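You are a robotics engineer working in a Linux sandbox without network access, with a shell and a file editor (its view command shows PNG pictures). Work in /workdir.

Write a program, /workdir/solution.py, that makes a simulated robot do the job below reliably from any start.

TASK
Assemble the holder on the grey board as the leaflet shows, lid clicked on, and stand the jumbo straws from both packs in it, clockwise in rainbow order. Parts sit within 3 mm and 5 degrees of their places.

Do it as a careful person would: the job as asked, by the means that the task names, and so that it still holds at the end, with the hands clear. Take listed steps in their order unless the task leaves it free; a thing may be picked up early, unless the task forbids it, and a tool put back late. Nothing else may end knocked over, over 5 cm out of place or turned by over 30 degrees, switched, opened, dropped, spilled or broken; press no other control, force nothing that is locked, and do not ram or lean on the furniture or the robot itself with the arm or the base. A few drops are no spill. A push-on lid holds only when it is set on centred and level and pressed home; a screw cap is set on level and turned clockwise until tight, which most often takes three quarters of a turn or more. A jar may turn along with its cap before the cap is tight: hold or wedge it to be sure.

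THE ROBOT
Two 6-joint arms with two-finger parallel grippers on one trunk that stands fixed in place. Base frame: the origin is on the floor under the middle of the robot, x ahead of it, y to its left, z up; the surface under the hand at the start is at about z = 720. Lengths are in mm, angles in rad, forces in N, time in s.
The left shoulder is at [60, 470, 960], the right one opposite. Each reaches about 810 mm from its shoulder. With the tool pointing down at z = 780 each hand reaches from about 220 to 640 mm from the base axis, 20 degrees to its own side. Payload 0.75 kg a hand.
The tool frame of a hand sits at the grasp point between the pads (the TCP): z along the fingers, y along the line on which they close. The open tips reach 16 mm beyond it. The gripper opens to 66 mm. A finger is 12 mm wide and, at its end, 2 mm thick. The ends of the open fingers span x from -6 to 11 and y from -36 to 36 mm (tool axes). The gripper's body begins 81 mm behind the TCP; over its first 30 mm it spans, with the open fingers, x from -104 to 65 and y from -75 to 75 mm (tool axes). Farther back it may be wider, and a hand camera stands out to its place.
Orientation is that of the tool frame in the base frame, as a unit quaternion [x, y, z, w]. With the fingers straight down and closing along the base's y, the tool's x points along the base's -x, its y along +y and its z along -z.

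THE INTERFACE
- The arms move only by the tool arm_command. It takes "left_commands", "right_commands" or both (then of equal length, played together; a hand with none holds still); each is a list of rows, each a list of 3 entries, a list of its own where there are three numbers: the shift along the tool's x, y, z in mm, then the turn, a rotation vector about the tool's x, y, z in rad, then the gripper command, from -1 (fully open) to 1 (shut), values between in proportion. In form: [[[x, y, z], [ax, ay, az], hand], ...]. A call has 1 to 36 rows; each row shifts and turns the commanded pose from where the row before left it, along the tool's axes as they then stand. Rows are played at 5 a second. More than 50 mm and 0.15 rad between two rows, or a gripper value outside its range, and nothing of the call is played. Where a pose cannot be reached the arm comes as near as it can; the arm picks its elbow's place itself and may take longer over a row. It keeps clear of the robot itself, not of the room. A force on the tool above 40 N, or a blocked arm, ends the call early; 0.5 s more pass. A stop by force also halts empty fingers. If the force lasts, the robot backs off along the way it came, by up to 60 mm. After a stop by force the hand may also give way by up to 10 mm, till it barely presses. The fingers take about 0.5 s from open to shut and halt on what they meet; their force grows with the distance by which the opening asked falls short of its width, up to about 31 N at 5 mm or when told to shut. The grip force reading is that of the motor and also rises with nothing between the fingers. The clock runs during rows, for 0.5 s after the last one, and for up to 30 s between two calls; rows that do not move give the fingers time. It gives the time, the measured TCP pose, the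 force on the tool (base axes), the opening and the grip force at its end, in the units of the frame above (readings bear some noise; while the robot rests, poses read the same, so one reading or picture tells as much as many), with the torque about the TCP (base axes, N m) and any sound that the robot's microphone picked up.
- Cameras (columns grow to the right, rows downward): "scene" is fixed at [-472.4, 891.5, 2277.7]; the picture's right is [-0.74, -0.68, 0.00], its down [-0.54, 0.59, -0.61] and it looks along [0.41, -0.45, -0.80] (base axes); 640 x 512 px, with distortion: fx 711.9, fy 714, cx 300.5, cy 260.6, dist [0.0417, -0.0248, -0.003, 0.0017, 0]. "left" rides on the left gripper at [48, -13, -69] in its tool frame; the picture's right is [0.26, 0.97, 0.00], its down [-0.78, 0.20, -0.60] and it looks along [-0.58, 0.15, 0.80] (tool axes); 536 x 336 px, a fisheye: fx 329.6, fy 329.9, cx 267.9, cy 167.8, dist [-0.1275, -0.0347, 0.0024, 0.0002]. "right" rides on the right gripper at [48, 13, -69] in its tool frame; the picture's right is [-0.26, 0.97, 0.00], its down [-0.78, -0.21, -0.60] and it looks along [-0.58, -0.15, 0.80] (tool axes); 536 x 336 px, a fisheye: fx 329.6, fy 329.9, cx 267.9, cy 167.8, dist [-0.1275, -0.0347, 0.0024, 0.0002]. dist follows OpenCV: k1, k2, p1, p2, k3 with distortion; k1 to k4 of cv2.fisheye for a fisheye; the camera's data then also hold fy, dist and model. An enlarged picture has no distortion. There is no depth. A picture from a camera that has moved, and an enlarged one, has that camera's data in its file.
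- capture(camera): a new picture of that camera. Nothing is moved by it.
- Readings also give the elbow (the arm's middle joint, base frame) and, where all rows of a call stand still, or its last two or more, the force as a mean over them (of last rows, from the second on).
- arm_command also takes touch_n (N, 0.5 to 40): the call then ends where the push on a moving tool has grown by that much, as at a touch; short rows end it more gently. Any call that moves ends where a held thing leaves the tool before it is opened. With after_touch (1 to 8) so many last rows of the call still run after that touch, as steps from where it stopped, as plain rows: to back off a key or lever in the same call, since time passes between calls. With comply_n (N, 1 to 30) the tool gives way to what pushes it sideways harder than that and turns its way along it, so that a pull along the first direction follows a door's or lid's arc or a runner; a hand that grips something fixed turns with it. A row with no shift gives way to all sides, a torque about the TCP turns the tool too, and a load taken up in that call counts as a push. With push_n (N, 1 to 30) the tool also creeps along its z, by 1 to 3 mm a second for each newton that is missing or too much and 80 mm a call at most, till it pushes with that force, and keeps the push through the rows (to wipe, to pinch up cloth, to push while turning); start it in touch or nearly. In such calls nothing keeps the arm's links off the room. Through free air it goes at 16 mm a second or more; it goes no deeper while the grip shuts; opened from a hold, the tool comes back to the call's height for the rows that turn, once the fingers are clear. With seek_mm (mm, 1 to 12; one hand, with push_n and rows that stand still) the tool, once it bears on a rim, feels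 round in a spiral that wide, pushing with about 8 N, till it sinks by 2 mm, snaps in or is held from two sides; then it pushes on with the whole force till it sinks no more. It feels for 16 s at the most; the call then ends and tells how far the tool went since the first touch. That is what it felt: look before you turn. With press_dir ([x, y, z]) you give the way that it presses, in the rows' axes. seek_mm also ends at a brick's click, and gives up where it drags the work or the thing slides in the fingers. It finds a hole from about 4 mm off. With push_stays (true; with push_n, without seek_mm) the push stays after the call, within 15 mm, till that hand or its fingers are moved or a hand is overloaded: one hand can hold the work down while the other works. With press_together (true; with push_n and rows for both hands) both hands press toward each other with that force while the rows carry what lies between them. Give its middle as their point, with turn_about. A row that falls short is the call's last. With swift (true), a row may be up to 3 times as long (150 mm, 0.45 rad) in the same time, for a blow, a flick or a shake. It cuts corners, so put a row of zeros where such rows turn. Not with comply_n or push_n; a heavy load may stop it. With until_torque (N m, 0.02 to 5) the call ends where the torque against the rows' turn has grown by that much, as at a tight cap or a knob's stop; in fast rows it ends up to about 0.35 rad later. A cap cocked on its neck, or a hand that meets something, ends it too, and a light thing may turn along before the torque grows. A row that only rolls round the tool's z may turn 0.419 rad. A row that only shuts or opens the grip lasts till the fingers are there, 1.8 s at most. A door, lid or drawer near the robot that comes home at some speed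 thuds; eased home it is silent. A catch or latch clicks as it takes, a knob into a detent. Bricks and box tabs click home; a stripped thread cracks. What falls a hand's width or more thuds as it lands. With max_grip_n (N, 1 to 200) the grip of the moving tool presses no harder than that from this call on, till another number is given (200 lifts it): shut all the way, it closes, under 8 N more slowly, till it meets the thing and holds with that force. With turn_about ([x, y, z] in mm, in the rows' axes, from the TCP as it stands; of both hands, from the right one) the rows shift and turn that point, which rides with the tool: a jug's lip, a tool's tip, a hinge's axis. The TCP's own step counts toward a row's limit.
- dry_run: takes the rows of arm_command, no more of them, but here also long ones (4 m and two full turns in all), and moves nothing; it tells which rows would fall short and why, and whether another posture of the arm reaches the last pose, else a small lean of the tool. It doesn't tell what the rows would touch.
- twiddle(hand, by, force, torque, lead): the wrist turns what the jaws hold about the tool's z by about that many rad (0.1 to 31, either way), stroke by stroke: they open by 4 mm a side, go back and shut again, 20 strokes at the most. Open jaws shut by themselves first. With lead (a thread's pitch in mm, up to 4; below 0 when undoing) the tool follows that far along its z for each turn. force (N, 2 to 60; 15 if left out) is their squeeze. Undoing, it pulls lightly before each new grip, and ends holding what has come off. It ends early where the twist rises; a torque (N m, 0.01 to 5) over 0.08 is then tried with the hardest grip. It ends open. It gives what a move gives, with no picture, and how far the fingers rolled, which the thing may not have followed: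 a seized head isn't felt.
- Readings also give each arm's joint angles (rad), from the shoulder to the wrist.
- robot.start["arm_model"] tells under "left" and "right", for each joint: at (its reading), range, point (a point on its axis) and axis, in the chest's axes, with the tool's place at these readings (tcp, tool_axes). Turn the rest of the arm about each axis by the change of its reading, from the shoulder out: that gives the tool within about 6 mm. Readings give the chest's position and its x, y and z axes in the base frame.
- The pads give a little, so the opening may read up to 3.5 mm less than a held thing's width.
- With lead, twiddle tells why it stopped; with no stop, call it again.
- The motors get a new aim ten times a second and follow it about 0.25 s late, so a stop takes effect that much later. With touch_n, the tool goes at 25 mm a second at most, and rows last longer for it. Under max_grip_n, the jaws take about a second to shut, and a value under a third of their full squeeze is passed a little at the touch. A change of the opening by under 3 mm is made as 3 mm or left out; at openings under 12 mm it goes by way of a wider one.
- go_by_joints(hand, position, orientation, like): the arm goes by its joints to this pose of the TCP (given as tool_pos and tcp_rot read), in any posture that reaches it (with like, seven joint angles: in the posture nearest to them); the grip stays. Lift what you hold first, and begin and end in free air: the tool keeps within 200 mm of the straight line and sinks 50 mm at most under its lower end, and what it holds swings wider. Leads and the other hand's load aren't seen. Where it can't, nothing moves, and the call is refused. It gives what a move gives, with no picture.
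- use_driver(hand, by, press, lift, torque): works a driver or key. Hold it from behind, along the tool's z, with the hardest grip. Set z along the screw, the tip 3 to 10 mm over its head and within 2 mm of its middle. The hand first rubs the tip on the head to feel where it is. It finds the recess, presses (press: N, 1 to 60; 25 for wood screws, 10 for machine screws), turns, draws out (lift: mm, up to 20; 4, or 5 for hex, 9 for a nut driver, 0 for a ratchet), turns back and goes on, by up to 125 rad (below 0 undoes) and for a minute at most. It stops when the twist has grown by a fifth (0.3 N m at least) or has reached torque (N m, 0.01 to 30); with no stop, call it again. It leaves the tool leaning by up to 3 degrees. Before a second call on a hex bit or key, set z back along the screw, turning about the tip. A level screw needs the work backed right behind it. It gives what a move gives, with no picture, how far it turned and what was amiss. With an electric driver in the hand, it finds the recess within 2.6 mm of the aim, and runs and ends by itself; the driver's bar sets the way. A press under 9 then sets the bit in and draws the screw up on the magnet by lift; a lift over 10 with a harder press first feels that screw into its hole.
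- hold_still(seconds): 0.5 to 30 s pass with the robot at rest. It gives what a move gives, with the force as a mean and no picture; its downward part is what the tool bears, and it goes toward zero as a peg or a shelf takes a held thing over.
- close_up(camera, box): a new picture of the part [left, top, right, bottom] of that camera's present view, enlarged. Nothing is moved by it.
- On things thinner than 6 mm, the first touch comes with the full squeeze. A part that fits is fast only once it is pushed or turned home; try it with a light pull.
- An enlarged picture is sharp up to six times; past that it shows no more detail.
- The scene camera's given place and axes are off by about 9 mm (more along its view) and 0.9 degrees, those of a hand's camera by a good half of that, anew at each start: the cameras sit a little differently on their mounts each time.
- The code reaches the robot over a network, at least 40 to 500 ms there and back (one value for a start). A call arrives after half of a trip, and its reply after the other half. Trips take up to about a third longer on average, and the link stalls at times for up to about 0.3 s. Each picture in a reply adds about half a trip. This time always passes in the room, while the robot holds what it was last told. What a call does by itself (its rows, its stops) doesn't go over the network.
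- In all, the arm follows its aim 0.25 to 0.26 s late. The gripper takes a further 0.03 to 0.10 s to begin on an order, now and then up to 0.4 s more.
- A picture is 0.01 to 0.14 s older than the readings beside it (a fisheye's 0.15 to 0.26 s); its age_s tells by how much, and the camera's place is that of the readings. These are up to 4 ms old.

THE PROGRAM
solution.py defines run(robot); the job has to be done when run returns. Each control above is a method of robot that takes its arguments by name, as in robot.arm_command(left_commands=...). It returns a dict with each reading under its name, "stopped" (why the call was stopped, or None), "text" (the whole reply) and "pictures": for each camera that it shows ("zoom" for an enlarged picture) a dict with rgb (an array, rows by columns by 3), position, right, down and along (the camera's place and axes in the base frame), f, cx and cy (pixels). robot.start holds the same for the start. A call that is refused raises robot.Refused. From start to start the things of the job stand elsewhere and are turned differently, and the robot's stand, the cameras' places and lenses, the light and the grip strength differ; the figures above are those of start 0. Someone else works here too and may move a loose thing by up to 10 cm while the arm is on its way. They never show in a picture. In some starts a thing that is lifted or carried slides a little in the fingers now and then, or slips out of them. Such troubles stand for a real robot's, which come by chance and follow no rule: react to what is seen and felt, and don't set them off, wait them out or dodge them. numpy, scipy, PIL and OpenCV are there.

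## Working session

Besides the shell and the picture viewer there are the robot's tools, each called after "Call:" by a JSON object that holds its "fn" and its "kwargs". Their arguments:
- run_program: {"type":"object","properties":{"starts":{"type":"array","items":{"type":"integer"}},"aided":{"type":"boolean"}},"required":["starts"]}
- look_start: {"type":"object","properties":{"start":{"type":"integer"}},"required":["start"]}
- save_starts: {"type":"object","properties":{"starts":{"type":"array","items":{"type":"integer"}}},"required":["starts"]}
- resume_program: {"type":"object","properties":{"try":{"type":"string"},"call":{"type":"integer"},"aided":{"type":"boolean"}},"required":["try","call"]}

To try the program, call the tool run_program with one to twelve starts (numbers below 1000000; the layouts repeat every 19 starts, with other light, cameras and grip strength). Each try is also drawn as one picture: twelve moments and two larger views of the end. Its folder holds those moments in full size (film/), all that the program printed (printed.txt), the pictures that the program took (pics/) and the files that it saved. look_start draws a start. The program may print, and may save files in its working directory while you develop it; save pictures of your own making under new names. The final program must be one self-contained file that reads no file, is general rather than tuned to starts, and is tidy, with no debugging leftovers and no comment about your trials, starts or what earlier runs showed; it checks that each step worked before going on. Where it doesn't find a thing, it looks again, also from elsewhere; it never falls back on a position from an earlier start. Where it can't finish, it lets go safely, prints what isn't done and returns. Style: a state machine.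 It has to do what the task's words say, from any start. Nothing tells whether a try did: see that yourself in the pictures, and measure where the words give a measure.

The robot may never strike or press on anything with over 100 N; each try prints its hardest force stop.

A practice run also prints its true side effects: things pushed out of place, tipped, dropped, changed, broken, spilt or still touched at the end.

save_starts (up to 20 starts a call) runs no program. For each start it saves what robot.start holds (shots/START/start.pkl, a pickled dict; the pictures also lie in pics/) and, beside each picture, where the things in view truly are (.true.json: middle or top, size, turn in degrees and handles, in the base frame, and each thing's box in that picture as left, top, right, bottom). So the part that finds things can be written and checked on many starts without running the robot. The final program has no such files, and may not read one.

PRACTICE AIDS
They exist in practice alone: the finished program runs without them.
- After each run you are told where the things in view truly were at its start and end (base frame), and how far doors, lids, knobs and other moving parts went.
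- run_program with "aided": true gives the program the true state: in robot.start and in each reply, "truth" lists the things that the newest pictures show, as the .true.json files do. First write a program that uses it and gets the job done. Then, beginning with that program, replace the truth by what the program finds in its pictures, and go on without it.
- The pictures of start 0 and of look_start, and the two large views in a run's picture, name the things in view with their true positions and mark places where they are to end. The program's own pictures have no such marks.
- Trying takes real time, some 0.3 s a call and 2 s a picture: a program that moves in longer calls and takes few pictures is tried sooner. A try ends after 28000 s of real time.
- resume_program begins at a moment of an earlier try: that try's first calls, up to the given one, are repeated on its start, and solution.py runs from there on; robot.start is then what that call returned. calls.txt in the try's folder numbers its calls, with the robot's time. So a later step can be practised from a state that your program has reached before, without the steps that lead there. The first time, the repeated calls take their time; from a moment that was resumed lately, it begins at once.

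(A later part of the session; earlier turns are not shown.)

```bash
        goal = self.lowest(hole + (STRAW_TOP + 20 - STRAW_LENGTH - hole[2]) * UP)
        for point in np.linspace(hole, goal, 3)[1:]:
            self.steer(point, 6.0, (2.0, 2.0, 4.0), 1)
        straw.hole, self.lid.straws[k] = k, straw.colour
        self.let_go(STRAW_OPENING, 40 * unit(UP - 0.7 * arm.tool()[:3, 2]))
        return self.check_straw

    def stands(self, view, k):
        """Whether the view shows the top of a straw of the right colour where it belongs over hole k."""
        model = straw_model(self.lid.straws[k], 0, 45)
        foot = pose(spin(0, np.pi), self.lid.hole(k))
        leans = exp_rot(np.radians(np.stack(grid(*[np.arange(-4, 4.1, 1)] * 2, [0]), -1)))
        starts = foot @ pose(leans) @ upright(0, 0, Lid.seated - STRAW_TOP)
        T = sweep(view, model, starts, 1.2, 1.2, 1.5, across=True)[0]
        fit = Fit([view], model, T, (0.01, 0.01, 0.001, 1, 1, 1), self.lid.standing(k), 2.0)
        say("  stands", k, fit.share, fit.count, fit.T[:3, 3] - self.lid.hole(k))
        return fit.share > 0.6 and fit.count > 10

    def check_straw(self):
        """See that the straw stands in its hole."""
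        watcher, k, tried = self.arm.other, self.part.hole, []
        points = np.r_[apply(self.lid.T, self.lid.marks), self.lid.hole(k) + np.outer([70, 90, 100, 108], UP)]
        for _ in range(3):
            view = self.view_of(self.lid, points)
            if view and self.stands(view, k):
                return self.tick_off()
            tried.append(watcher.tool() @ watcher.eye())
            self.room.park(self.arm)
            self.room.watch(watcher, points, (280, 340), (33, 42, 55), avoid=tried)
        raise Setback(f"the {self.part.name} is not seen in its hole")

    # ---- states: setbacks and the end

    def recover(self):
        """Let go of what cannot be lifted and take the hands up into free air."""
        for arm in self.arms:
            part = arm.held
            if part and (not arm.grips(part) or isinstance(part, Straw) and part.slot is not None):
                arm.held = None
            if not arm.held and arm.jaws > -1:
                arm.set_jaws(min(max(arm.opening + 10, STRAW_OPENING), FULL_OPENING))
            self.room.back_off(arm)
            if not arm.held:
                arm.set_jaws(FULL_OPENING, rows=1)
        return self.choose if self.part else self.calibrate if self.leaflet.T is not None else self.survey

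    def finish(self):
        for arm in self.arms:
            self.room.park(arm)


def run(robot):
    Job(robot).run()
E
python - <<'E'
exec(open('/workdir/exp/ed.py').read())
sub(D,"    height, mouth, middle = TABLE + 17, 115.0, np.array([126.0, 0, 0])\n","    height, mouth, middle = TABLE + 17, 115.0, np.array([126.0, 0, 0])\n    pull = STRAW_LENGTH - mouth + 10    # so far a straw has to be drawn\n")
sub(B,'''    def look(self''','''    def grips(self, part):
        return abs(self.opening - part.width + 1) < 4.5

    def look(self''')
sub(P,'''    def park(self, arm):
        self.go(arm, arm.joints_for(pose(tool_axes(0.0, 0.0), [330, 400 * arm.sign, 1080])))
''','''    def park(self, arm):
        goal = arm.joints_for(pose(tool_axes(0.0, 0.0), [330, 400 * arm.sign, 1080]))
        if np.abs(goal - arm.q).max() > 0.1:
            self.go(arm, goal)

    def back_off(self, arm):
        """Raise a hand that is among the things until it is clear of them, as far as it can reach."""
        if self.clearance(arm, arm.q) < self.margin:
            T = arm.tool()
            q = arm.joints_for(np.array([shifted(T, rise * UP) for rise in range(10, 170, 10)]))
            q = q[np.isfinite(np.cumsum(q.sum(1)))]
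            clear = (self.clearance(arm, q) > 3) & (np.arange(len(q)) >= 4)
            if len(q):
                arm.follow(q[:clear.argmax() + 1] if clear.any() else q)
''')
sub(W,"'plan_part_grip'}","'plan_part_grip', 'tick_off'}")
sub(W,"_first = list(vars(Job)).index('survey')","_first = list(vars(Job)).index('survey')")
sub(W,"    _finit(self, views, model, guess, spread, cylinders, reach); DEV['last'] = self;","    _finit(self, views, model, guess, spread, cylinders, reach); DEV['last'] = self;")
sub(W,"off {untwist(invert(guess) @ self.T) * [57.3,57.3,57.3,1,1,1]}')\n        if len","off {untwist(invert(guess) @ self.T) * [57.3,57.3,57.3,1,1,1]}' + (f' doubt {self.doubt(DEV[\"job\"].part.tip):.2f}' if caller == 'fuse' else ''))\n        if len")
sub(W,'''        r = fn(self)
''','''        r = fn(self)
        if name == 'align': say('  hold', pstr(self.arm.hold), 'open', self.arm.opening)
''')
sub('/workdir/exp/fake.py',"Thing.spot=spot","Thing.spot=spot\nThing.track=lambda self,view,guesses,*a: mkfit(guesses[len(guesses)//2])")
sub('/workdir/exp/fake.py',"f.count=100; return f","f.count=100; f.doubt=lambda p:0; return f")
sub('/workdir/exp/fake.py',"(starts[len(starts)//2],1.0)","(starts[1 if len(starts)==24 else len(starts)//2],1.0)")
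sub('/workdir/exp/fake.py',"SAG*=0;","SOFTNESS*=0; SAG*=0;")
E
cat > exp/fakehook.py <<'E'
say=lambda *a:None
_close=Job.close_on
def close_on(self,part,grip,opening):
    f.job.part.width=part.width
    if isinstance(part,Straw):
        k=np.argmin(np.abs(STRAW_GRIPS-grip).sum((1,2))); print(f'{part.colour[0]}{self.arm.side[0].upper()}{np.degrees(TILTS[k]):.0f}/{np.degrees(ROLLS[k]):.0f}',end=' ')
    else: print(part.name,self.arm.side,round(np.degrees(np.arccos(-grip[2,2]))),end=' ')
    _close(self,part,grip,opening)
Job.close_on=close_on
_mr=Job.slide_pack
def slide_pack(self):
    r=_mr(self); p=self.part.pack; print('MOVE',(apply(p.T,p.middle)-apply(p.home,p.middle))[:2].round(),round(np.degrees(wrap(heading_of(p.T[:3,0])-heading_of(p.home[:3,0])))),end=' '); return r
Job.slide_pack=slide_pack
MOST_SETBACKS=1
E
./mk.sh dev; export OMP_NUM_THREADS=1; (timeout 550 python exp/fake.py 0 1 2 3 4 5 6 7 8 9 > /tmp/f1.txt 2>&1 & timeout 550 python exp/fake.py 10 11 12 13 14 15 16 17 18 > /tmp/f2.txt 2>&1; wait); cat /tmp/f1.txt /tmp/f2.txt | grep -v "^Setback" | cut -c1-260 | head -70
```

```text
1773 solution.py
insert left 10 lid left 0 rL20/0 rR20/0 MOVE [-30. -10.] 16 rR20/0 gL20/0 MOVE [-20.   0.] -8 oL20/0 bR20/0 MOVE [-30. -10.] 24 oR20/14 yL20/14 yR20/0 gL20/0 gR20/-14 bL20/-14 bR20/0 pL20/0 pR20/0 Done.
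0 713 calls 124 pics 3811 rows 42 s
insert left 30 lid left 5 rL0/0 gR10/0 MOVE [-30. -20.] 20 rR20/0 oL0/0 bR20/0 MOVE [-40. -20.] 28 oR10/14 yL20/0 yR20/0 gL0/0 gR20/0 bL10/-14 bR20/0 pL10/0 pR20/0 MOVE [-40. -20.] 28 pR20/0 MOVE [-40. -20.] 28 pR20/14 Done.
1 730 calls 126 pics 3877 rows 40 s
insert right 35 lid left 5 rL0/0 rR20/0 oL0/0 oR10/14 yL20/0 yR10/0 gL0/0 gR20/0 bL10/0 bR20/0 pL20/0 pR10/0 Done.
2 665 calls 118 pics 3747 rows 27 s
insert right 0 lid left 0 rL20/0 rR10/0 MOVE [-30. -10.] 20 rR20/0 pL20/0 MOVE [-10.   0.] -8 oL20/-14 bR20/0 MOVE [-30. -10.] 28 oR20/14 yL20/14 yR20/0 gL20/0 bR20/0 MOVE [-30. -10.] 20 gR20/-14 pL20/14 MOVE [-20.   0.] -16 bL20/-14 bR20/0 pL10/14 pR20/14 Don
3 744 calls 128 pics 3822 rows 46 s
insert right 15 lid left 30 rL0/-14 rR10/0 pL20/0 MOVE [-20.  20.] -12 oL10/-14 bR20/0 MOVE [-10. -10.] 12 oR20/14 yL20/0 yR20/0 gL20/-14 gR20/0 bL0/-14 bR20/0 pL20/0 pR20/0 Done.
4 699 calls 122 pics 3724 rows 29 s
insert right 20 lid left 0 rL20/0 rR20/0 oL20/0 gR20/0 MOVE [-30. -10.] 12 oR20/14 yL20/0 yR20/0 gL20/0 gR20/0 bL20/0 bR20/0 pL20/0 pR20/0 Done.
5 679 calls 120 pics 3719 rows 28 s
insert right 0 lid left 0 rL10/0 gR20/0 MOVE [-30. -20.] 20 rR20/0 gL10/0 MOVE [-20.   0.] -12 oL10/0 bR20/0 MOVE [-30. -40.] 28 oR20/14 yL10/14 yR20/0 gL0/0 gR20/-14 bL20/-14 bR20/0 pL0/0 pR20/14 MOVE [-30. -20.] 20 pR20/14 Done.
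6 733 calls 126 pics 3852 rows 44 s
insert right 10 lid left 25 rL0/0 rR20/0 oL0/-14 oR20/14 yL10/0 yR20/0 gL0/0 gR20/0 pL20/0 MOVE [-10.   0.] -4 bL0/-14 bR20/0 pL10/0 pR20/0 Done.
7 676 calls 120 pics 3669 rows 30 s
insert left 10 lid left 0 rL20/0 rR10/0 oL20/0 gR20/0 MOVE [-20. -30.] 16 oR20/14 yL20/0 yR20/0 gL20/0 gR20/0 bL20/0 bR20/0 pL20/0 pR20/0 Done.
8 684 calls 120 pics 3790 rows 38 s
insert right 0 lid left 0 rL20/0 rR0/-14 gL20/0 MOVE [-20.   0.] -12 oL20/0 oR20/0 yL20/14 yR20/0 gL20/0 bR20/0 MOVE [0. 0.] -12 gR20/-14 bL20/-14 bR20/0 pL20/0 pR20/0 Done.
9 694 calls 122 pics 3648 rows 34 s
insert left 0 lid left 0 pL20/0 MOVE [-20.   0.] -12 rL0/0 rR10/0 oL10/-14 gR10/-14 MOVE [-30. -20.] 20 oR10/14 yL10/14 yR10/0 gL10/0 bR20/0 MOVE [-20. -30.] 16 gR20/-14 pL20/14 MOVE [-30.  20.] -16 bL20/-14 bR20/0 pL20/14 pR20/14 Done.
10 729 calls 126 pics 3863 rows 45 s
insert right 0 lid left 0 pL20/0 MOVE [-30.  10.] -16 rL10/0 rR0/0 oL20/0 bR20/0 MOVE [-30. -10.] 12 oR10/14 yL10/14 yR10/0 gL20/0 bR20/0 MOVE [-10. -20.] 8 gR20/-14 pL20/14 MOVE [-30.  10.] -20 bL20/-14 bR20/0 pL20/0 pR20/14 Done.
11 732 calls 126 pics 3744 rows 41 s
insert right 0 lid left 20 rL0/0 gR10/0 MOVE [-50. -30.] 28 rR20/0 pL20/0 MOVE [-30.   0.] -12 oL0/0 oR20/14 yL20/0 yR20/0 gL0/0 gR20/0 bL10/-14 bR30/0 pL10/0 pR20/0 MOVE [-50. -30.] 28 pR20/0 MOVE [-50. -30.] 28 pR30/0 Done.
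12 726 calls 126 pics 3929 rows 47 s
   SETBACK insert neither arm can take the insert to the cup
   SETBACK insert neither arm can take the insert to the cup
Not done: insert, lid, red straw of the left pack, red straw of the right pack, orange straw of the left pack, orange straw of the right pack, yellow straw of the left pack, yellow straw of the right pack, green straw of the left pack, green straw of the right
13 109 calls 33 pics 618 rows 13 s
insert right 0 lid left 20 rL20/0 rR20/0 oL20/-14 gR20/0 MOVE [-30. -20.] 20 oR20/14 yL20/0 yR20/0 gL20/0 gR20/0 pL20/0 MOVE [-10.   0.] -4 bL20/-14 bR20/0 pL20/0 pR20/0 Done.
14 694 calls 122 pics 3828 rows 34 s
insert right 25 lid left 5 rL20/-14 rR20/0 gL20/0 MOVE [-30.  10.] -16 oL20/0 gR20/0 MOVE [-30. -20.] 12 oR20/14 yL20/0 yR20/0 gL20/0 gR20/0 bL20/-14 bR20/0 pL20/0 pR20/0 Done.
15 697 calls 122 pics 3815 rows 33 s
insert right 0 lid right 5 pL20/0 MOVE [-20.   0.] -16 rL20/0 rR0/0 oL20/-14 bR20/0 MOVE [-20. -10.] 12 oR10/14 yL20/14 yR0/0 gL20/0 bR20/0 MOVE [-10. -30.] 8 gR20/-14 pL20/14 MOVE [-30.   0.] -20 bL20/-14 bR20/0 pL20/14 pR20/0 Done.
16 739 calls 126 pics 3937 rows 43 s
insert right 20 lid left 15 rL10/-14 rR10/0 pL20/0 MOVE [-20.  10.] -16 oL20/0 bR20/0 MOVE [-30.   0.] 12 oR20/14 yL20/0 yR20/0 gL20/0 gR20/0 bL20/-14 bR20/0 pL20/0 pR10/0 Done.
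17 696 calls 122 pics 3789 rows 35 s
insert left 0 lid left 0 rL20/0 rR0/0 oL20/0 bR20/14 MOVE [-30. -20.] 16 oR20/14 yL20/14 yR20/0 gL20/0 bR20/0 MOVE [-20. -30.] 12 gR20/-14 bL20/-14 bR20/0 pL20/0 pR20/14 Done.
18 698 calls 122 pics 3880 rows 39 s
```

```bash
cd /workdir && wc -l src/*.py && cat mk.sh && cat src/a_geom.py
```

```text
  157 src/a_geom.py
  189 src/b_arm.py
  227 src/c_vision.py
  286 src/d_things.py
  194 src/e_plan.py
  584 src/f_job.py
 1637 total
#!/bin/bash
# mk.sh [dev]  : build solution.py
cd /workdir; cat src/[a-f]_*.py > solution.py
[ "$1" = dev ] && cat exp/wrap.py >> solution.py
[ -n "$2" ] && cat $2 >> solution.py
python -m py_compile solution.py && wc -l solution.py
import copy

import cv2
import numpy as np
from scipy.optimize import least_squares, linear_sum_assignment
from scipy.sparse.csgraph import dijkstra
from scipy.spatial.distance import cdist
from scipy.spatial.transform import Rotation

# ---------------------------------------------------------------- geometry
# Poses are 4 x 4 matrices, lengths mm, angles rad. Most helpers take batches.

UP = np.array([0.0, 0.0, 1.0])


def unit(v):
    v = np.asarray(v, float)
    return v / np.maximum(np.linalg.norm(v, axis=-1, keepdims=True), 1e-12)


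def wrap(angle, period=2 * np.pi):
    return (angle + period / 2) % period - period / 2


def level(heading):
    """The horizontal unit vector with this heading."""
    return np.stack([np.cos(heading), np.sin(heading), np.zeros_like(heading, float)], -1)


def heading_of(v):
    return np.arctan2(v[..., 1], v[..., 0])


def spin(axis, angle):
    """Rotation about the coordinate axis 0, 1 or 2."""
    angle = np.asarray(angle, float)
    i, j = (axis + 1) % 3, (axis + 2) % 3
    R = np.zeros(angle.shape + (3, 3))
    R[..., axis, axis] = 1
    R[..., i, i] = R[..., j, j] = np.cos(angle)
    R[..., j, i] = np.sin(angle)
    R[..., i, j] = -R[..., j, i]
    return R


def exp_rot(v):
    return Rotation.from_rotvec(np.array(v, float)).as_matrix()


def log_rot(R):
    return Rotation.from_matrix(np.array(R, float)).as_rotvec()


def pose(R=None, p=(0.0, 0.0, 0.0)):
    R, p = np.eye(3) if R is None else np.asarray(R), np.asarray(p, float)
    T = np.zeros(np.broadcast_shapes(R.shape[:-2], p.shape[:-1]) + (4, 4))
    T[..., :3, :3], T[..., :3, 3], T[..., 3, 3] = R, p, 1
    return T


def invert(T):
    Rt = np.swapaxes(T[..., :3, :3], -1, -2)
    return pose(Rt, -(Rt @ T[..., :3, 3:])[..., 0])


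def apply(T, points):
    return np.asarray(points, float) @ np.swapaxes(T[..., :3, :3], -1, -2) + (
        T[:3, 3] if T.ndim == 2 else T[..., None, :3, 3])


def twist(x):
    """The pose with rotation vector x[:3] and shift x[3:]."""
    x = np.asarray(x, float)
    return pose(exp_rot(x[..., :3]), x[..., 3:])


def untwist(T):
    return np.concatenate([log_rot(T[..., :3, :3]), T[..., :3, 3]], -1)


def shifted(T, d):
    return pose(T[..., :3, :3], T[..., :3, 3] + d)


def upright(x, y, z, yaw=0.0):
    return pose(spin(2, yaw), np.stack(np.broadcast_arrays(x, y, z), -1))


def grid(*axes):
    """All combinations of the values, one flat array for each axis."""
    return [a.ravel() for a in np.meshgrid(*axes, indexing="ij")]


def tool_axes(heading, tilt):
    """Fingers down with the tool's -x toward heading, then swung up that way by tilt."""
    return spin(2, heading) @ spin(1, np.pi - np.asarray(tilt))


def blend(A, B, step=12.0, turn=0.06):
    """Poses from A (left out) to B along a straight line."""
    w, d = log_rot(A[:3, :3].T @ B[:3, :3]), B[:3, 3] - A[:3, 3]
    n = max(1, int(np.ceil(max(np.linalg.norm(d) / step, np.linalg.norm(w) / turn))))
    s = np.arange(1, n + 1)[:, None] / n
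    return pose(A[:3, :3] @ exp_rot(s * w), A[:3, 3] + s * d)


# -------------------------------------------------------------- kinematics

ELBOW = np.array([59.5, 0.0, 300.0])
FOREARM, HAND = 300.0, 200.0
JOINT_AXES = (2, 1, 1, 2, 1, 2)
LINKS = np.array([[0, 0, 0], ELBOW, [0, 0, FOREARM], [0, 0, 0], [0, 0, 0], [0, 0, HAND]])
# The joints' ranges, less some margin and the postures with a stretched elbow or wrist.
WORK_LOW = np.array([-2.97, -1.73, 0.48, -2.3, 0.25, -2.97])
WORK_HIGH = np.array([2.97, 1.14, 3.02, 2.3, 2.11, 2.97])


def chain(shoulder, q):
    """Tool pose, joint axes and joint places for joint angles q."""
    q = np.asarray(q, float)
    R, p = np.eye(3), shoulder + np.zeros(q.shape[:-1] + (3,))
    axes, places = [], []
    for k, axis in enumerate(JOINT_AXES):
        R = R @ spin(axis, q[..., k])
        axes.append(R[..., axis])
        places.append(p)
        p = p + R @ LINKS[k]
    return pose(R, p), np.stack(axes, -2), np.stack(places, -2)


def solve_joints(shoulder, T):
    """Elbow-up joint angles for tool pose T; NaN where it is out of reach."""
    R = T[..., :3, :3]
    w = T[..., :3, 3] - HAND * R[..., 2] - shoulder
    upper, out = np.linalg.norm(ELBOW), np.hypot(w[..., 0], w[..., 1])
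    cosine = (out ** 2 + w[..., 2] ** 2 - upper ** 2 - FOREARM ** 2) / (2 * upper * FOREARM)
    bend = np.arccos(np.where(np.abs(cosine) < 1, cosine, np.nan))
    crank = np.arctan2(ELBOW[0], ELBOW[2])
    q1, q3 = heading_of(w), bend + crank
    q2 = np.arctan2(out, w[..., 2]) - crank - np.arctan2(
        FOREARM * np.sin(bend), upper + FOREARM * np.cos(bend))
    M = np.swapaxes(spin(2, q1) @ spin(1, q2 + q3), -1, -2) @ R
    q5 = np.arctan2(np.hypot(M[..., 0, 2], M[..., 1, 2]), M[..., 2, 2])
    return np.stack([q1, q2, q3, np.arctan2(M[..., 1, 2], M[..., 0, 2]), q5,
                     np.arctan2(M[..., 2, 1], -M[..., 2, 0])], -1)


def gravity_load(q):
    """The arm's own weight as a torque on each joint, in N m (approximate masses)."""
    T, axes, places = chain(np.zeros(3), q)
    elbow, wrist = places[..., 2, :], places[..., 3, :]
    load = np.zeros(np.shape(q))
    for kg, centre, joints in ((0.9, elbow / 2, 2), (0.9, (elbow + wrist) / 2, 3),
                               (1.1, 0.6 * wrist + 0.4 * T[..., :3, 3], 6)):
        torque = np.cross(centre[..., None, :] - places, -9.81e-3 * kg * UP)
        load[..., :joints] += (torque * axes).sum(-1)[..., :joints]
    return load
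```

```bash
cd /workdir && cat src/b_arm.py
```

```text
# -------------------------------------------------------------------- arms

FULL_OPENING = 66.0
# An arm's reading errors: joint offsets, give per N m of load, camera turn and camera shift.
ERROR_SPREAD = np.array([0.02, 0.02, 0.02, 0.04, 0.04, 0.04] + [4e-4, 6e-4, 6e-4, 3e-3, 3e-3, 1e-4]
                        + [0.007] * 3 + [4.0] * 3)
# How far a joint trails its command: per N m of load, and to either side by friction.
SAG = np.array([0, 2.1, 1.1, 10, 10, 0]) * 1e-3
DRAG = np.array([1.5, 1.0, 5.0, 1.5, 1.5, 0]) * 1e-3
DRAG_PER_LOAD = np.array([0, 1.25, 0, 0, 0, 0]) * 1e-3
SOFTNESS = np.array([3.7, 3.7, 3.7, 12, 12, 12]) * 1e-3    # rad per N m that a joint presses with


class Setback(Exception):
    """A step did not work out."""


def camera_pose(picture):
    u, _, vt = np.linalg.svd(np.array([picture["right"], picture["down"], picture["along"]]).T)
    return pose(u @ vt, picture["position"])


def hand_balls(sign, opening):
    """Balls (x, y, z, radius in the tool frame) that fill the fingers, the hand and its camera."""
    back, across, side = grid([2, 9, 17, 26, 37, 49, 62], [-1, 0, 1], [-1, 1])
    half, radius = np.minimum(6 + 0.39 * back, 30), np.minimum(1 + 0.18 * back, 12)
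    fingers = np.c_[across * (half - radius), side * (opening / 2 + radius), 16 - back, radius]
    rail = np.stack(grid([-15, 15], np.linspace(-62, 62, 7), [-86], [16]), -1)
    wrist = np.stack(grid([0], [0], [-115, -145, -175, -205], [36]), -1)
    return np.r_[fingers, rail, wrist, [[51, -13 * sign, -80, 21], [-58, 0, -118, 32], [-86, 0, -118, 32]]]


class Arm:
    """One arm: true poses from its readings, and moves that allow for sag and friction."""

    def __init__(self, robot, side):
        start = robot.start
        self.robot, self.side, self.sign = robot, side, 1 if side == "left" else -1
        self.shoulder = np.add(start["arm_model"][side]["point"][1], start["chest position"])
        self.errors = np.zeros(len(ERROR_SPREAD))
        self.read(start)
        self.lens = start["pictures"][side]
        self.mount = invert(chain(self.shoulder, self.q)[0]) @ camera_pose(self.lens)
        # The commanded joint angles, the side to which friction holds each joint back,
        # and what the joints trailed by beyond that.
        self.aim, self.lean, self.spare = self.q.copy(), np.zeros(6), np.zeros(6)
        self.other, self.jaws = None, -1.0
        self.held, self.hold = None, None    # the part in the fingers, and its pose in the tool frame

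    def read(self, reply):
        turn = Rotation.from_quat(reply[self.side + "_tcp_rot"]).as_matrix()
        self.q = solve_joints(self.shoulder, pose(turn, reply[self.side + "_tool_pos"]))
        self.opening = reply[self.side + "_opening"]

    def call(self, control, **arguments):
        """Use a control of the robot. Both arms are read anew, since their joints creep."""
        self.reply = getattr(self.robot, control)(**arguments)
        self.read(self.reply)
        self.other.read(self.reply)
        return self.reply

    def tool(self, q=None, errors=None):
        """The true tool pose at the joint readings q (by default the present ones)."""
        q, e = self.q if q is None else q, self.errors if errors is None else errors
        return chain(self.shoulder, q + e[..., :6] + e[..., 6:12] * gravity_load(q))[0]

    def eye(self, errors=None):
        """The camera's true pose in the tool frame."""
        return self.mount @ twist((self.errors if errors is None else errors)[..., 12:])

    def joints_for(self, T):
        """The joint readings at which the tool truly is at T; NaN where it cannot be."""
        q = solve_joints(self.shoulder, T)
        q = q - self.errors[:6] - self.errors[6:12] * gravity_load(q)
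        return np.where(((q > WORK_LOW) & (q < WORK_HIGH)).all(-1, keepdims=True), q, np.nan)

    @staticmethod
    def strain(q):
        """0 where there is ample room to work round these joint readings, 1 at the limits."""
        room = np.minimum(q - WORK_LOW, WORK_HIGH - q) / np.array([0.2, 0.2, 0.4, 0.3, 0.35, 0.2])
        return np.nan_to_num(np.maximum(1 - room.min(-1), 0), nan=np.inf)

    def balls(self, q, opening=None, loaded=True):
        """Middles and radii of balls that fill the arm and what it holds."""
        balls = hand_balls(self.sign, self.opening if opening is None else opening)
        if loaded and self.held:
            balls = np.r_[balls, np.c_[apply(self.hold, self.held.balls[:, :3]), self.held.balls[:, 3]]]
        T, _, places = chain(self.shoulder, q + self.errors[:6])
        shares = np.array([[0.5, 0.5, 0], [0.25, 0.75, 0]] + [[0, 1 - s, s] for s in np.linspace(0, 0.9, 7)])
        links = shares @ places[..., 1:4, :]
        return np.concatenate([apply(T, balls[:, :3]), links], -2), np.r_[balls[:, 3], np.full(len(shares), 42)]

    def behind_fingers(self, rays):
        """Which rays, given in the camera's frame, meet the hand's own fingers."""
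        eye = self.eye()
        rays, blocked = rays @ eye[:3, :3].T, np.zeros(rays.shape[:-1], bool)
        for z in np.linspace(-50, 18, 18):
            p = eye[:3, 3] + rays * ((z - eye[2, 3]) / np.maximum(rays[..., 2:], 1e-3))
            taper, out = 0.39 * (18 - z), np.abs(p[..., 1]) - self.opening / 2
            blocked |= (np.abs(p[..., 0]) < 7 + taper) & (out > -1.5) & (out < 4 + taper)
        return blocked

    @staticmethod
    def lag(q, lean):
        load = gravity_load(q)
        return lean * (DRAG + DRAG_PER_LOAD * np.abs(load)) - SAG * load

    def send(self, rows, **options):
        for first in range(0, len(rows), 36):
            stopped = self.call("arm_command", **{self.side + "_commands": rows[first:first + 36]},
                                **options)["stopped"]
            if stopped:
                self.take_up_aim()
                raise Setback(f"the {self.side} arm {stopped}")

    def rows_to(self, aims, pace):
        """Rows through these commanded joint angles, at most pace mm each."""
        rows, last = [], chain(self.shoulder, self.aim)[0]
        for T in chain(self.shoulder, np.asarray(aims))[0]:
            for step in blend(last, T, pace, 0.14):
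                x = untwist(invert(last) @ step)
                rows.append([x[3:].tolist(), x[:3].tolist(), self.jaws])
                last = step
        self.aim = np.array(aims[-1])
        return rows

    def follow(self, path):
        """Go through joint readings; small steps build on the lag that the last move left."""
        if not np.isfinite(path).all():
            raise Setback(f"a pose is out of the {self.side} arm's reach")
        aims, last = [], self.q
        for q in path:
            self.lean = np.clip(self.lean + (q - last) / 0.002, -1, 1)
            self.spare = self.spare * np.exp(-np.abs(q - last).max() / 0.3)
            aims.append(q + self.lag(q, self.lean) + self.spare)
            last = q
        self.send(self.rows_to(aims, 45.0))
        self.spare = self.aim - self.q - self.lag(self.q, self.lean)

    def line(self, T, pace=10.0):
        """Move the tool to T along a straight line, by pace mm a row."""
        self.follow(self.joints_for(blend(self.tool(), T, pace)))

    def press(self, newtons):
        """Press down by so much more, and no harder to any side."""
        T, axes, places = chain(self.shoulder, self.q)
        torques = (np.cross(T[:3, 3] - places, -1e-3 * newtons * UP) * axes).sum(-1)
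        self.send(self.rows_to([self.aim + SOFTNESS * torques], 3.0))

    def settle(self, target, point=(0, 0, 0), within=(0.6, 0.6, 0.6), tries=8):
        """Shift the tool until one of its points is at target; True if it got there."""
        for _ in range(tries):
            T = self.tool()
            miss = target - apply(T, point)
            if (np.abs(miss) < within).all():
                return True
            self.line(shifted(T, np.where(np.abs(miss) > np.divide(within, 2), miss, 0)))
        return bool((np.abs(target - apply(self.tool(), point)) < within).all())

    def take_up_aim(self):
        """Aim at where the arm is by an absolute command, so that rows build on a known pose."""
        self.lean, self.spare = np.zeros(6), np.zeros(6)
        self.aim = self.q + self.lag(self.q, self.lean)
        T = chain(self.shoulder, self.aim)[0]
        self.call("go_by_joints", hand=self.side, position=T[:3, 3].tolist(),
                  orientation=Rotation.from_matrix(T[:3, :3]).as_quat().tolist())

    def set_jaws(self, width, rows=3, **options):
        self.jaws = 1 - 2 * width / FULL_OPENING
        self.send([[[0, 0, 0], [0, 0, 0], self.jaws]] * rows, **options)

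    def grips(self, part):
        return abs(self.opening - part.width + 1) < 4.5

    def look(self, points, margin=8):
        """An enlarged picture of the part of the hand camera's view that holds these points."""
        X = apply(invert(self.tool() @ self.eye()), points)
        off_axis = np.minimum(np.arctan2(np.hypot(X[:, 0], X[:, 1]), X[:, 2]), 1.0)
        radius = off_axis * np.polyval([*self.lens["dist"][::-1], 1], off_axis ** 2)
        pixels = unit(X[:, :2]) * (self.lens["f"] * radius)[:, None] + [self.lens["cx"], self.lens["cy"]]
        size = np.array(self.lens["rgb"].shape[1::-1])
        low, high = np.clip(pixels.min(0) - margin, 0, size), np.clip(pixels.max(0) + margin, 0, size)
        side = int(np.clip((high - low).max(), 80, size[1]))
        corner = np.clip((low + high - side) / 2, 0, size - side).astype(int)
        self.call("hold_still", seconds=0.8)    # pictures are a little older than their readings
        reply = self.robot.close_up(camera=self.side, box=[*corner.tolist(), *(corner + side).tolist()])
        return View(self, reply["pictures"]["zoom"])
```

```bash
cd /workdir && cat src/c_vision.py
```

```text
# ------------------------------------------------------------------ vision
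# A model gives, for an eye in the thing's own frame, a list of edges (points, tangents,
# channel). The channel's value is higher on the left of the tangent, as the eye sees it.

# Hue in degrees, and how far off it a pixel may be.
HUES = {"red": (1, 17), "orange": (23, 17), "yellow": (52, 22), "green": (143, 28),
        "blue": (216, 28), "purple": (265, 30), "holder": (105, 75), "amber": (40, 35)}


class View:
    """A hand camera's enlarged picture and the pose it was taken from."""

    def __init__(self, arm, picture):
        self.arm, self.f, self.centre = arm, picture["f"], np.array([picture["cx"], picture["cy"]])
        self.q = solve_joints(arm.shoulder, camera_pose(picture) @ invert(arm.mount))
        self.cam = arm.tool(self.q) @ arm.eye()
        rgb = cv2.GaussianBlur(picture["rgb"].astype(np.float32), (0, 0), 1.0)
        self.rgb = rgb / (cv2.GaussianBlur(rgb.mean(2), (0, 0), 10)[..., None] + 15)
        self.free, self.channels = self.past_hands(), {}

    def past_hands(self):
        """The pixels that the camera's own fingers and the other arm leave free."""
        height, width = self.rgb.shape[:2]
        u, v = np.meshgrid(np.linspace(0, width, 90), np.linspace(0, height, 90))
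        rays = unit(np.dstack([(np.dstack([u, v]) - self.centre) / self.f, np.ones_like(u)]))
        middles, radii = self.arm.other.balls(self.arm.other.q, loaded=False)
        middles = apply(invert(self.cam), middles)
        beside = (middles ** 2).sum(1) - np.maximum(rays @ middles.T, 0) ** 2
        blocked = self.arm.behind_fingers(rays) | (beside < (radii + 4) ** 2).any(-1)
        free = cv2.resize((~blocked).astype(np.float32), (width, height)) > 0.9
        return np.pad(free[3:-3, 3:-3], 3).astype(np.float32)

    def channel(self, name):
        """Brightness, or how much there is of any or of one colour; a minus turns it over."""
        if name.startswith("-"):
            return -self.channel(name[1:])
        if name not in self.channels:
            if name == "light":
                self.channels[name] = self.rgb.mean(2)
            elif name == "colour":
                self.channels[name] = np.ptp(self.rgb, axis=2)
            else:
                r, g, b = self.rgb.transpose(2, 0, 1)
                hue, width = np.radians(HUES[name])
                chroma = (r - (g + b) / 2 + 0.866j * (g - b)) * np.exp(-1j * hue)
                off = np.maximum(np.abs(chroma.imag) - 0.4 * np.tan(width) * chroma.real, 0)
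                self.channels[name] = np.clip(
                    chroma.real - off / (0.6 * np.tan(width)), 0, None).astype(np.float32)
        return self.channels[name]

    def pixels(self, X):
        """Pixels of points given in the camera's frame."""
        return X[..., :2] * (self.f / np.maximum(X[..., 2:], 1.0)) + self.centre

    def values(self, image, pixels):
        return cv2.remap(image, pixels.astype(np.float32).reshape(len(pixels), -1, 2), None,
                         cv2.INTER_LINEAR).reshape(pixels.shape[:-1])


def hidden(points, eye, cylinders):
    """Which points the cylinders (pose, radius, length along z) hide from the eye."""
    out = np.zeros(len(points), bool)
    for T, radius, length in cylinders:
        p = apply(invert(T), points)
        d = apply(invert(T), eye) - p
        ends = np.sort((np.array([0.0, length]) - p[:, 2:]) / np.where(d[:, 2:] == 0, 1e-9, d[:, 2:]))
        first, last = np.maximum(ends[:, 0], 0), np.minimum(ends[:, 1], 1)
        s = np.clip(-(p * d)[:, :2].sum(1) / ((d[:, :2] ** 2).sum(1) + 1e-9), first, last)
        out |= (first < last) & (np.linalg.norm((p + s[:, None] * d)[:, :2], axis=1) < radius)
    return out


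def circle(radius, z, count, centres=((0, 0),)):
    """Points, outward normals and tangents of circles about the z axis or other centres."""
    out = level(np.arange(count) * 2 * np.pi / count)
    points = np.concatenate([out * radius + [x, y, z] for x, y in centres])
    out = np.tile(out, (len(centres), 1))
    return points, out, np.cross(UP, out)


def ring(radius, count, turn=0.0):
    return radius * level(turn + np.arange(count) * 2 * np.pi / count)[:, :2]


def stroke(a, b, count, channel):
    s = (np.arange(count)[:, None] + 0.5) / count
    return (1 - s) * a + s * b, np.tile(unit(np.subtract(b, a)), (count, 1)), channel


def loop(points, channel):
    """A closed edge through points that run anticlockwise round where the channel is high."""
    return points, unit(np.roll(points, -1, 0) - np.roll(points, 1, 0)), channel


def placed(model, T, eye):
    """The edges of a model that stands at T in the frame of the eye."""
    return [(apply(T, p), t @ T[:3, :3].T, channel) for p, t, channel in model(apply(invert(T), eye))]


def rim(eye, radius, z, top, count, channel):
    """The arc of a cylinder's top or bottom end that belongs to its silhouette."""
    points, out, along = circle(radius, z, count)
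    sight = unit(eye - points)
    keep = (sight * out).sum(1) * (1 if (eye[2] > z) == top else -1) < 0.05
    return points[keep], along[keep] * np.sign(eye[2] - z), channel


def flanks(eye, radius, low, high, count, channel):
    """The two straight sides of a cylinder's silhouette."""
    span = np.hypot(eye[0], eye[1])
    if span < 1.2 * radius:
        return []
    right, left = radius * level(heading_of(eye) + np.array([1, -1]) * np.arccos(radius / span))
    return [stroke(right + low * UP, right + high * UP, count, channel),
            stroke(left + high * UP, left + low * UP, count, channel)]


def without(edges, eye, cylinders):
    seen = [~hidden(points, eye, cylinders) for points, _, _ in edges]
    return [(p[keep], t[keep], channel) for (p, t, channel), keep in zip(edges, seen)]


def sweep(view, model, starts, reach, step, gap, across=False):
    """Slide a model from each of some poses, level or across the line of sight.

    Gives the best pose and its score (0 to 1)."""
    steps = np.arange(-(reach // step), reach // step + 1) * step
    shifts = np.stack(grid(steps, steps, [0.0]), -1) @ (view.cam[:3, :3].T if across else np.eye(3))
    shifts = shifts[np.linalg.norm(shifts, axis=1) <= reach + step / 2]
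    blur = 0.4 * step * view.f / np.linalg.norm(starts[0][:3, 3] - view.cam[:3, 3])
    images, best = {}, (starts[0], 0.0)
    for T in starts:
        eye, total, seen, count = apply(invert(T), view.cam[:3, 3]), 0.0, 0.0, 0
        for points, tangents, channel in model(eye):
            if channel not in images:
                images[channel] = cv2.GaussianBlur(view.channel(channel), (0, 0), blur)
            points, tangents = points[::3], tangents[::3]
            if len(points):
                out = gap * unit(np.cross(tangents, eye - points))
                inner, outer = (view.pixels(apply(invert(view.cam) @ T, points + s * out)
                                            + (shifts @ view.cam[:3, :3])[:, None]) for s in (-1, 1))
                free = view.values(view.free, inner) * view.values(view.free, outer)
                drop = view.values(images[channel], inner) - view.values(images[channel], outer)
                total += (free * np.tanh(drop / 0.2)).sum(1)
                seen, count = seen + free.sum(1), count + len(points)
        score = 2 * total / (seen + count)
        if score.max() > best[1]:
            best = shifted(T, shifts[score.argmax()]), score.max()
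    return best


def match_edges(view, model, T, cylinders, reach):
    """Look for each visible edge point within reach mm of where the pose T puts it.

    Gives, for each edge, the offsets found in pixels and their slopes by the pose's twist,
    and the number of points that should have been seen."""
    M, found, expected = invert(view.cam) @ T, [], 0
    for points, tangents, channel in model(invert(M)[:3, 3]):
        X = apply(M, points)
        keep = (X[:, 2] > 20) & ~hidden(apply(T, points), view.cam[:3, 3], cylinders)
        if keep.any():
            keep &= view.values(view.free, view.pixels(X)) > 0.99
        if not keep.any():
            continue
        points, X, expected = points[keep], X[keep], expected + keep.sum()
        normal = unit(np.cross(X, tangents[keep] @ M[:3, :3].T)[:, :2])
        half = np.ceil(max(reach * view.f / X[:, 2].mean(), 2.0))
        s = np.arange(-half - 1.5, half + 2, 0.5)
        profile = view.values(view.channel(channel), view.pixels(X)[:, None] + normal[:, None] * s[:, None])
        drop, s = profile[:, :-4] - profile[:, 4:], s[2:-2]
        peak = (drop[:, 1:-1] >= drop[:, :-2]) & (drop[:, 1:-1] > drop[:, 2:]) & (drop[:, 1:-1] > 0.035)
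        k = 1 + (peak * drop[:, 1:-1] * np.exp(-(s[1:-1] / half) ** 2)).argmax(1)
        a, b, c = (drop[np.arange(len(k)), k + i] for i in (-1, 0, 1))
        offset = s[k] + 0.25 * (c - a) / np.maximum(2 * b - a - c, 1e-6)
        slope = np.c_[normal, -(normal * X[:, :2]).sum(1) / X[:, 2]] * view.f / X[:, 2:] @ M[:3, :3]
        good = peak.any(1)
        found.append((offset[good], np.c_[np.cross(points, slope), slope][good], half))
    return found, expected


class Fit:
    """A model's pose fitted to its edges in some views, starting from a guess.

    spread: how far the guess may be off, as a twist in the thing's frame. share: the part of
    the visible edge points that were found. weight: the pictures' information on the twist."""

    def __init__(self, views, model, guess, spread, cylinders=(), reach=4.0):
        self.T, prior = guess, np.diag(np.asarray(spread, float) ** -2)
        for scale in (1, 1, 0.7, 0.5, 0.3, 0.2, 0.1, 0.05):
            matches = [match_edges(v, model, self.T, cylinders, reach * scale) for v in views]
            edges = [edge for found, _ in matches for edge in found]
            self.expected, self.count = sum(n for _, n in matches), 0
            self.weight = np.zeros((6, 6))
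            if edges:
                self.improve(edges, prior, untwist(invert(guess) @ self.T))
        self.share = self.count / max(self.expected, 1)

    def doubt(self, point):
        """How far off a point of the thing may be, going by the pictures alone."""
        slope = np.c_[np.cross(np.eye(3), point).T, np.eye(3)]
        return np.sqrt(np.linalg.eigvalsh(slope @ np.linalg.solve(self.weight + 1e-3 * np.eye(6), slope.T))[-1])

    def improve(self, edges, prior, gone):
        """One robust step. Each edge may also seem a little wider or narrower than it is."""
        sizes = [len(offset) for offset, _, _ in edges]
        offset = np.concatenate([edge[0] for edge in edges])
        J = np.c_[np.concatenate([edge[1] for edge in edges]), np.repeat(np.eye(len(edges)), sizes, 0)]
        scale, x = np.repeat([edge[2] for edge in edges], sizes), np.zeros(J.shape[1])
        for shrink in (1.0, 0.6, 0.4, 0.3, 0.3):
            w = 1 / (1 + ((offset - J @ x) / (shrink * scale)) ** 2) ** 2 / (0.3 * scale) ** 2
            H, g = J.T @ (w[:, None] * J), J.T @ (w * offset)
            H[6:, 6:] += np.eye(len(edges)) / 0.6 ** 2
            self.weight = H[:6, :6] - H[:6, 6:] @ np.linalg.solve(H[6:, 6:], H[6:, :6])
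            H[:6, :6] += prior
            g[:6] -= prior @ gone
            x = np.linalg.solve(H, g)
        self.T = self.T @ twist(x[:6])
        self.count = int((np.abs(offset - J @ x) < 1.2).sum())


def fuse(views, fits, model, guess, spread, cylinders=()):
    """One Fit to all the views, started from where the fits to the single views agree."""
    weight = sum(fit.weight for fit in fits) + np.diag(np.asarray(spread, float) ** -2)
    pull = sum(fit.weight @ untwist(invert(guess) @ fit.T) for fit in fits)
    return Fit(views, model, guess @ twist(np.linalg.solve(weight, pull)), spread, cylinders, 2.5)
```

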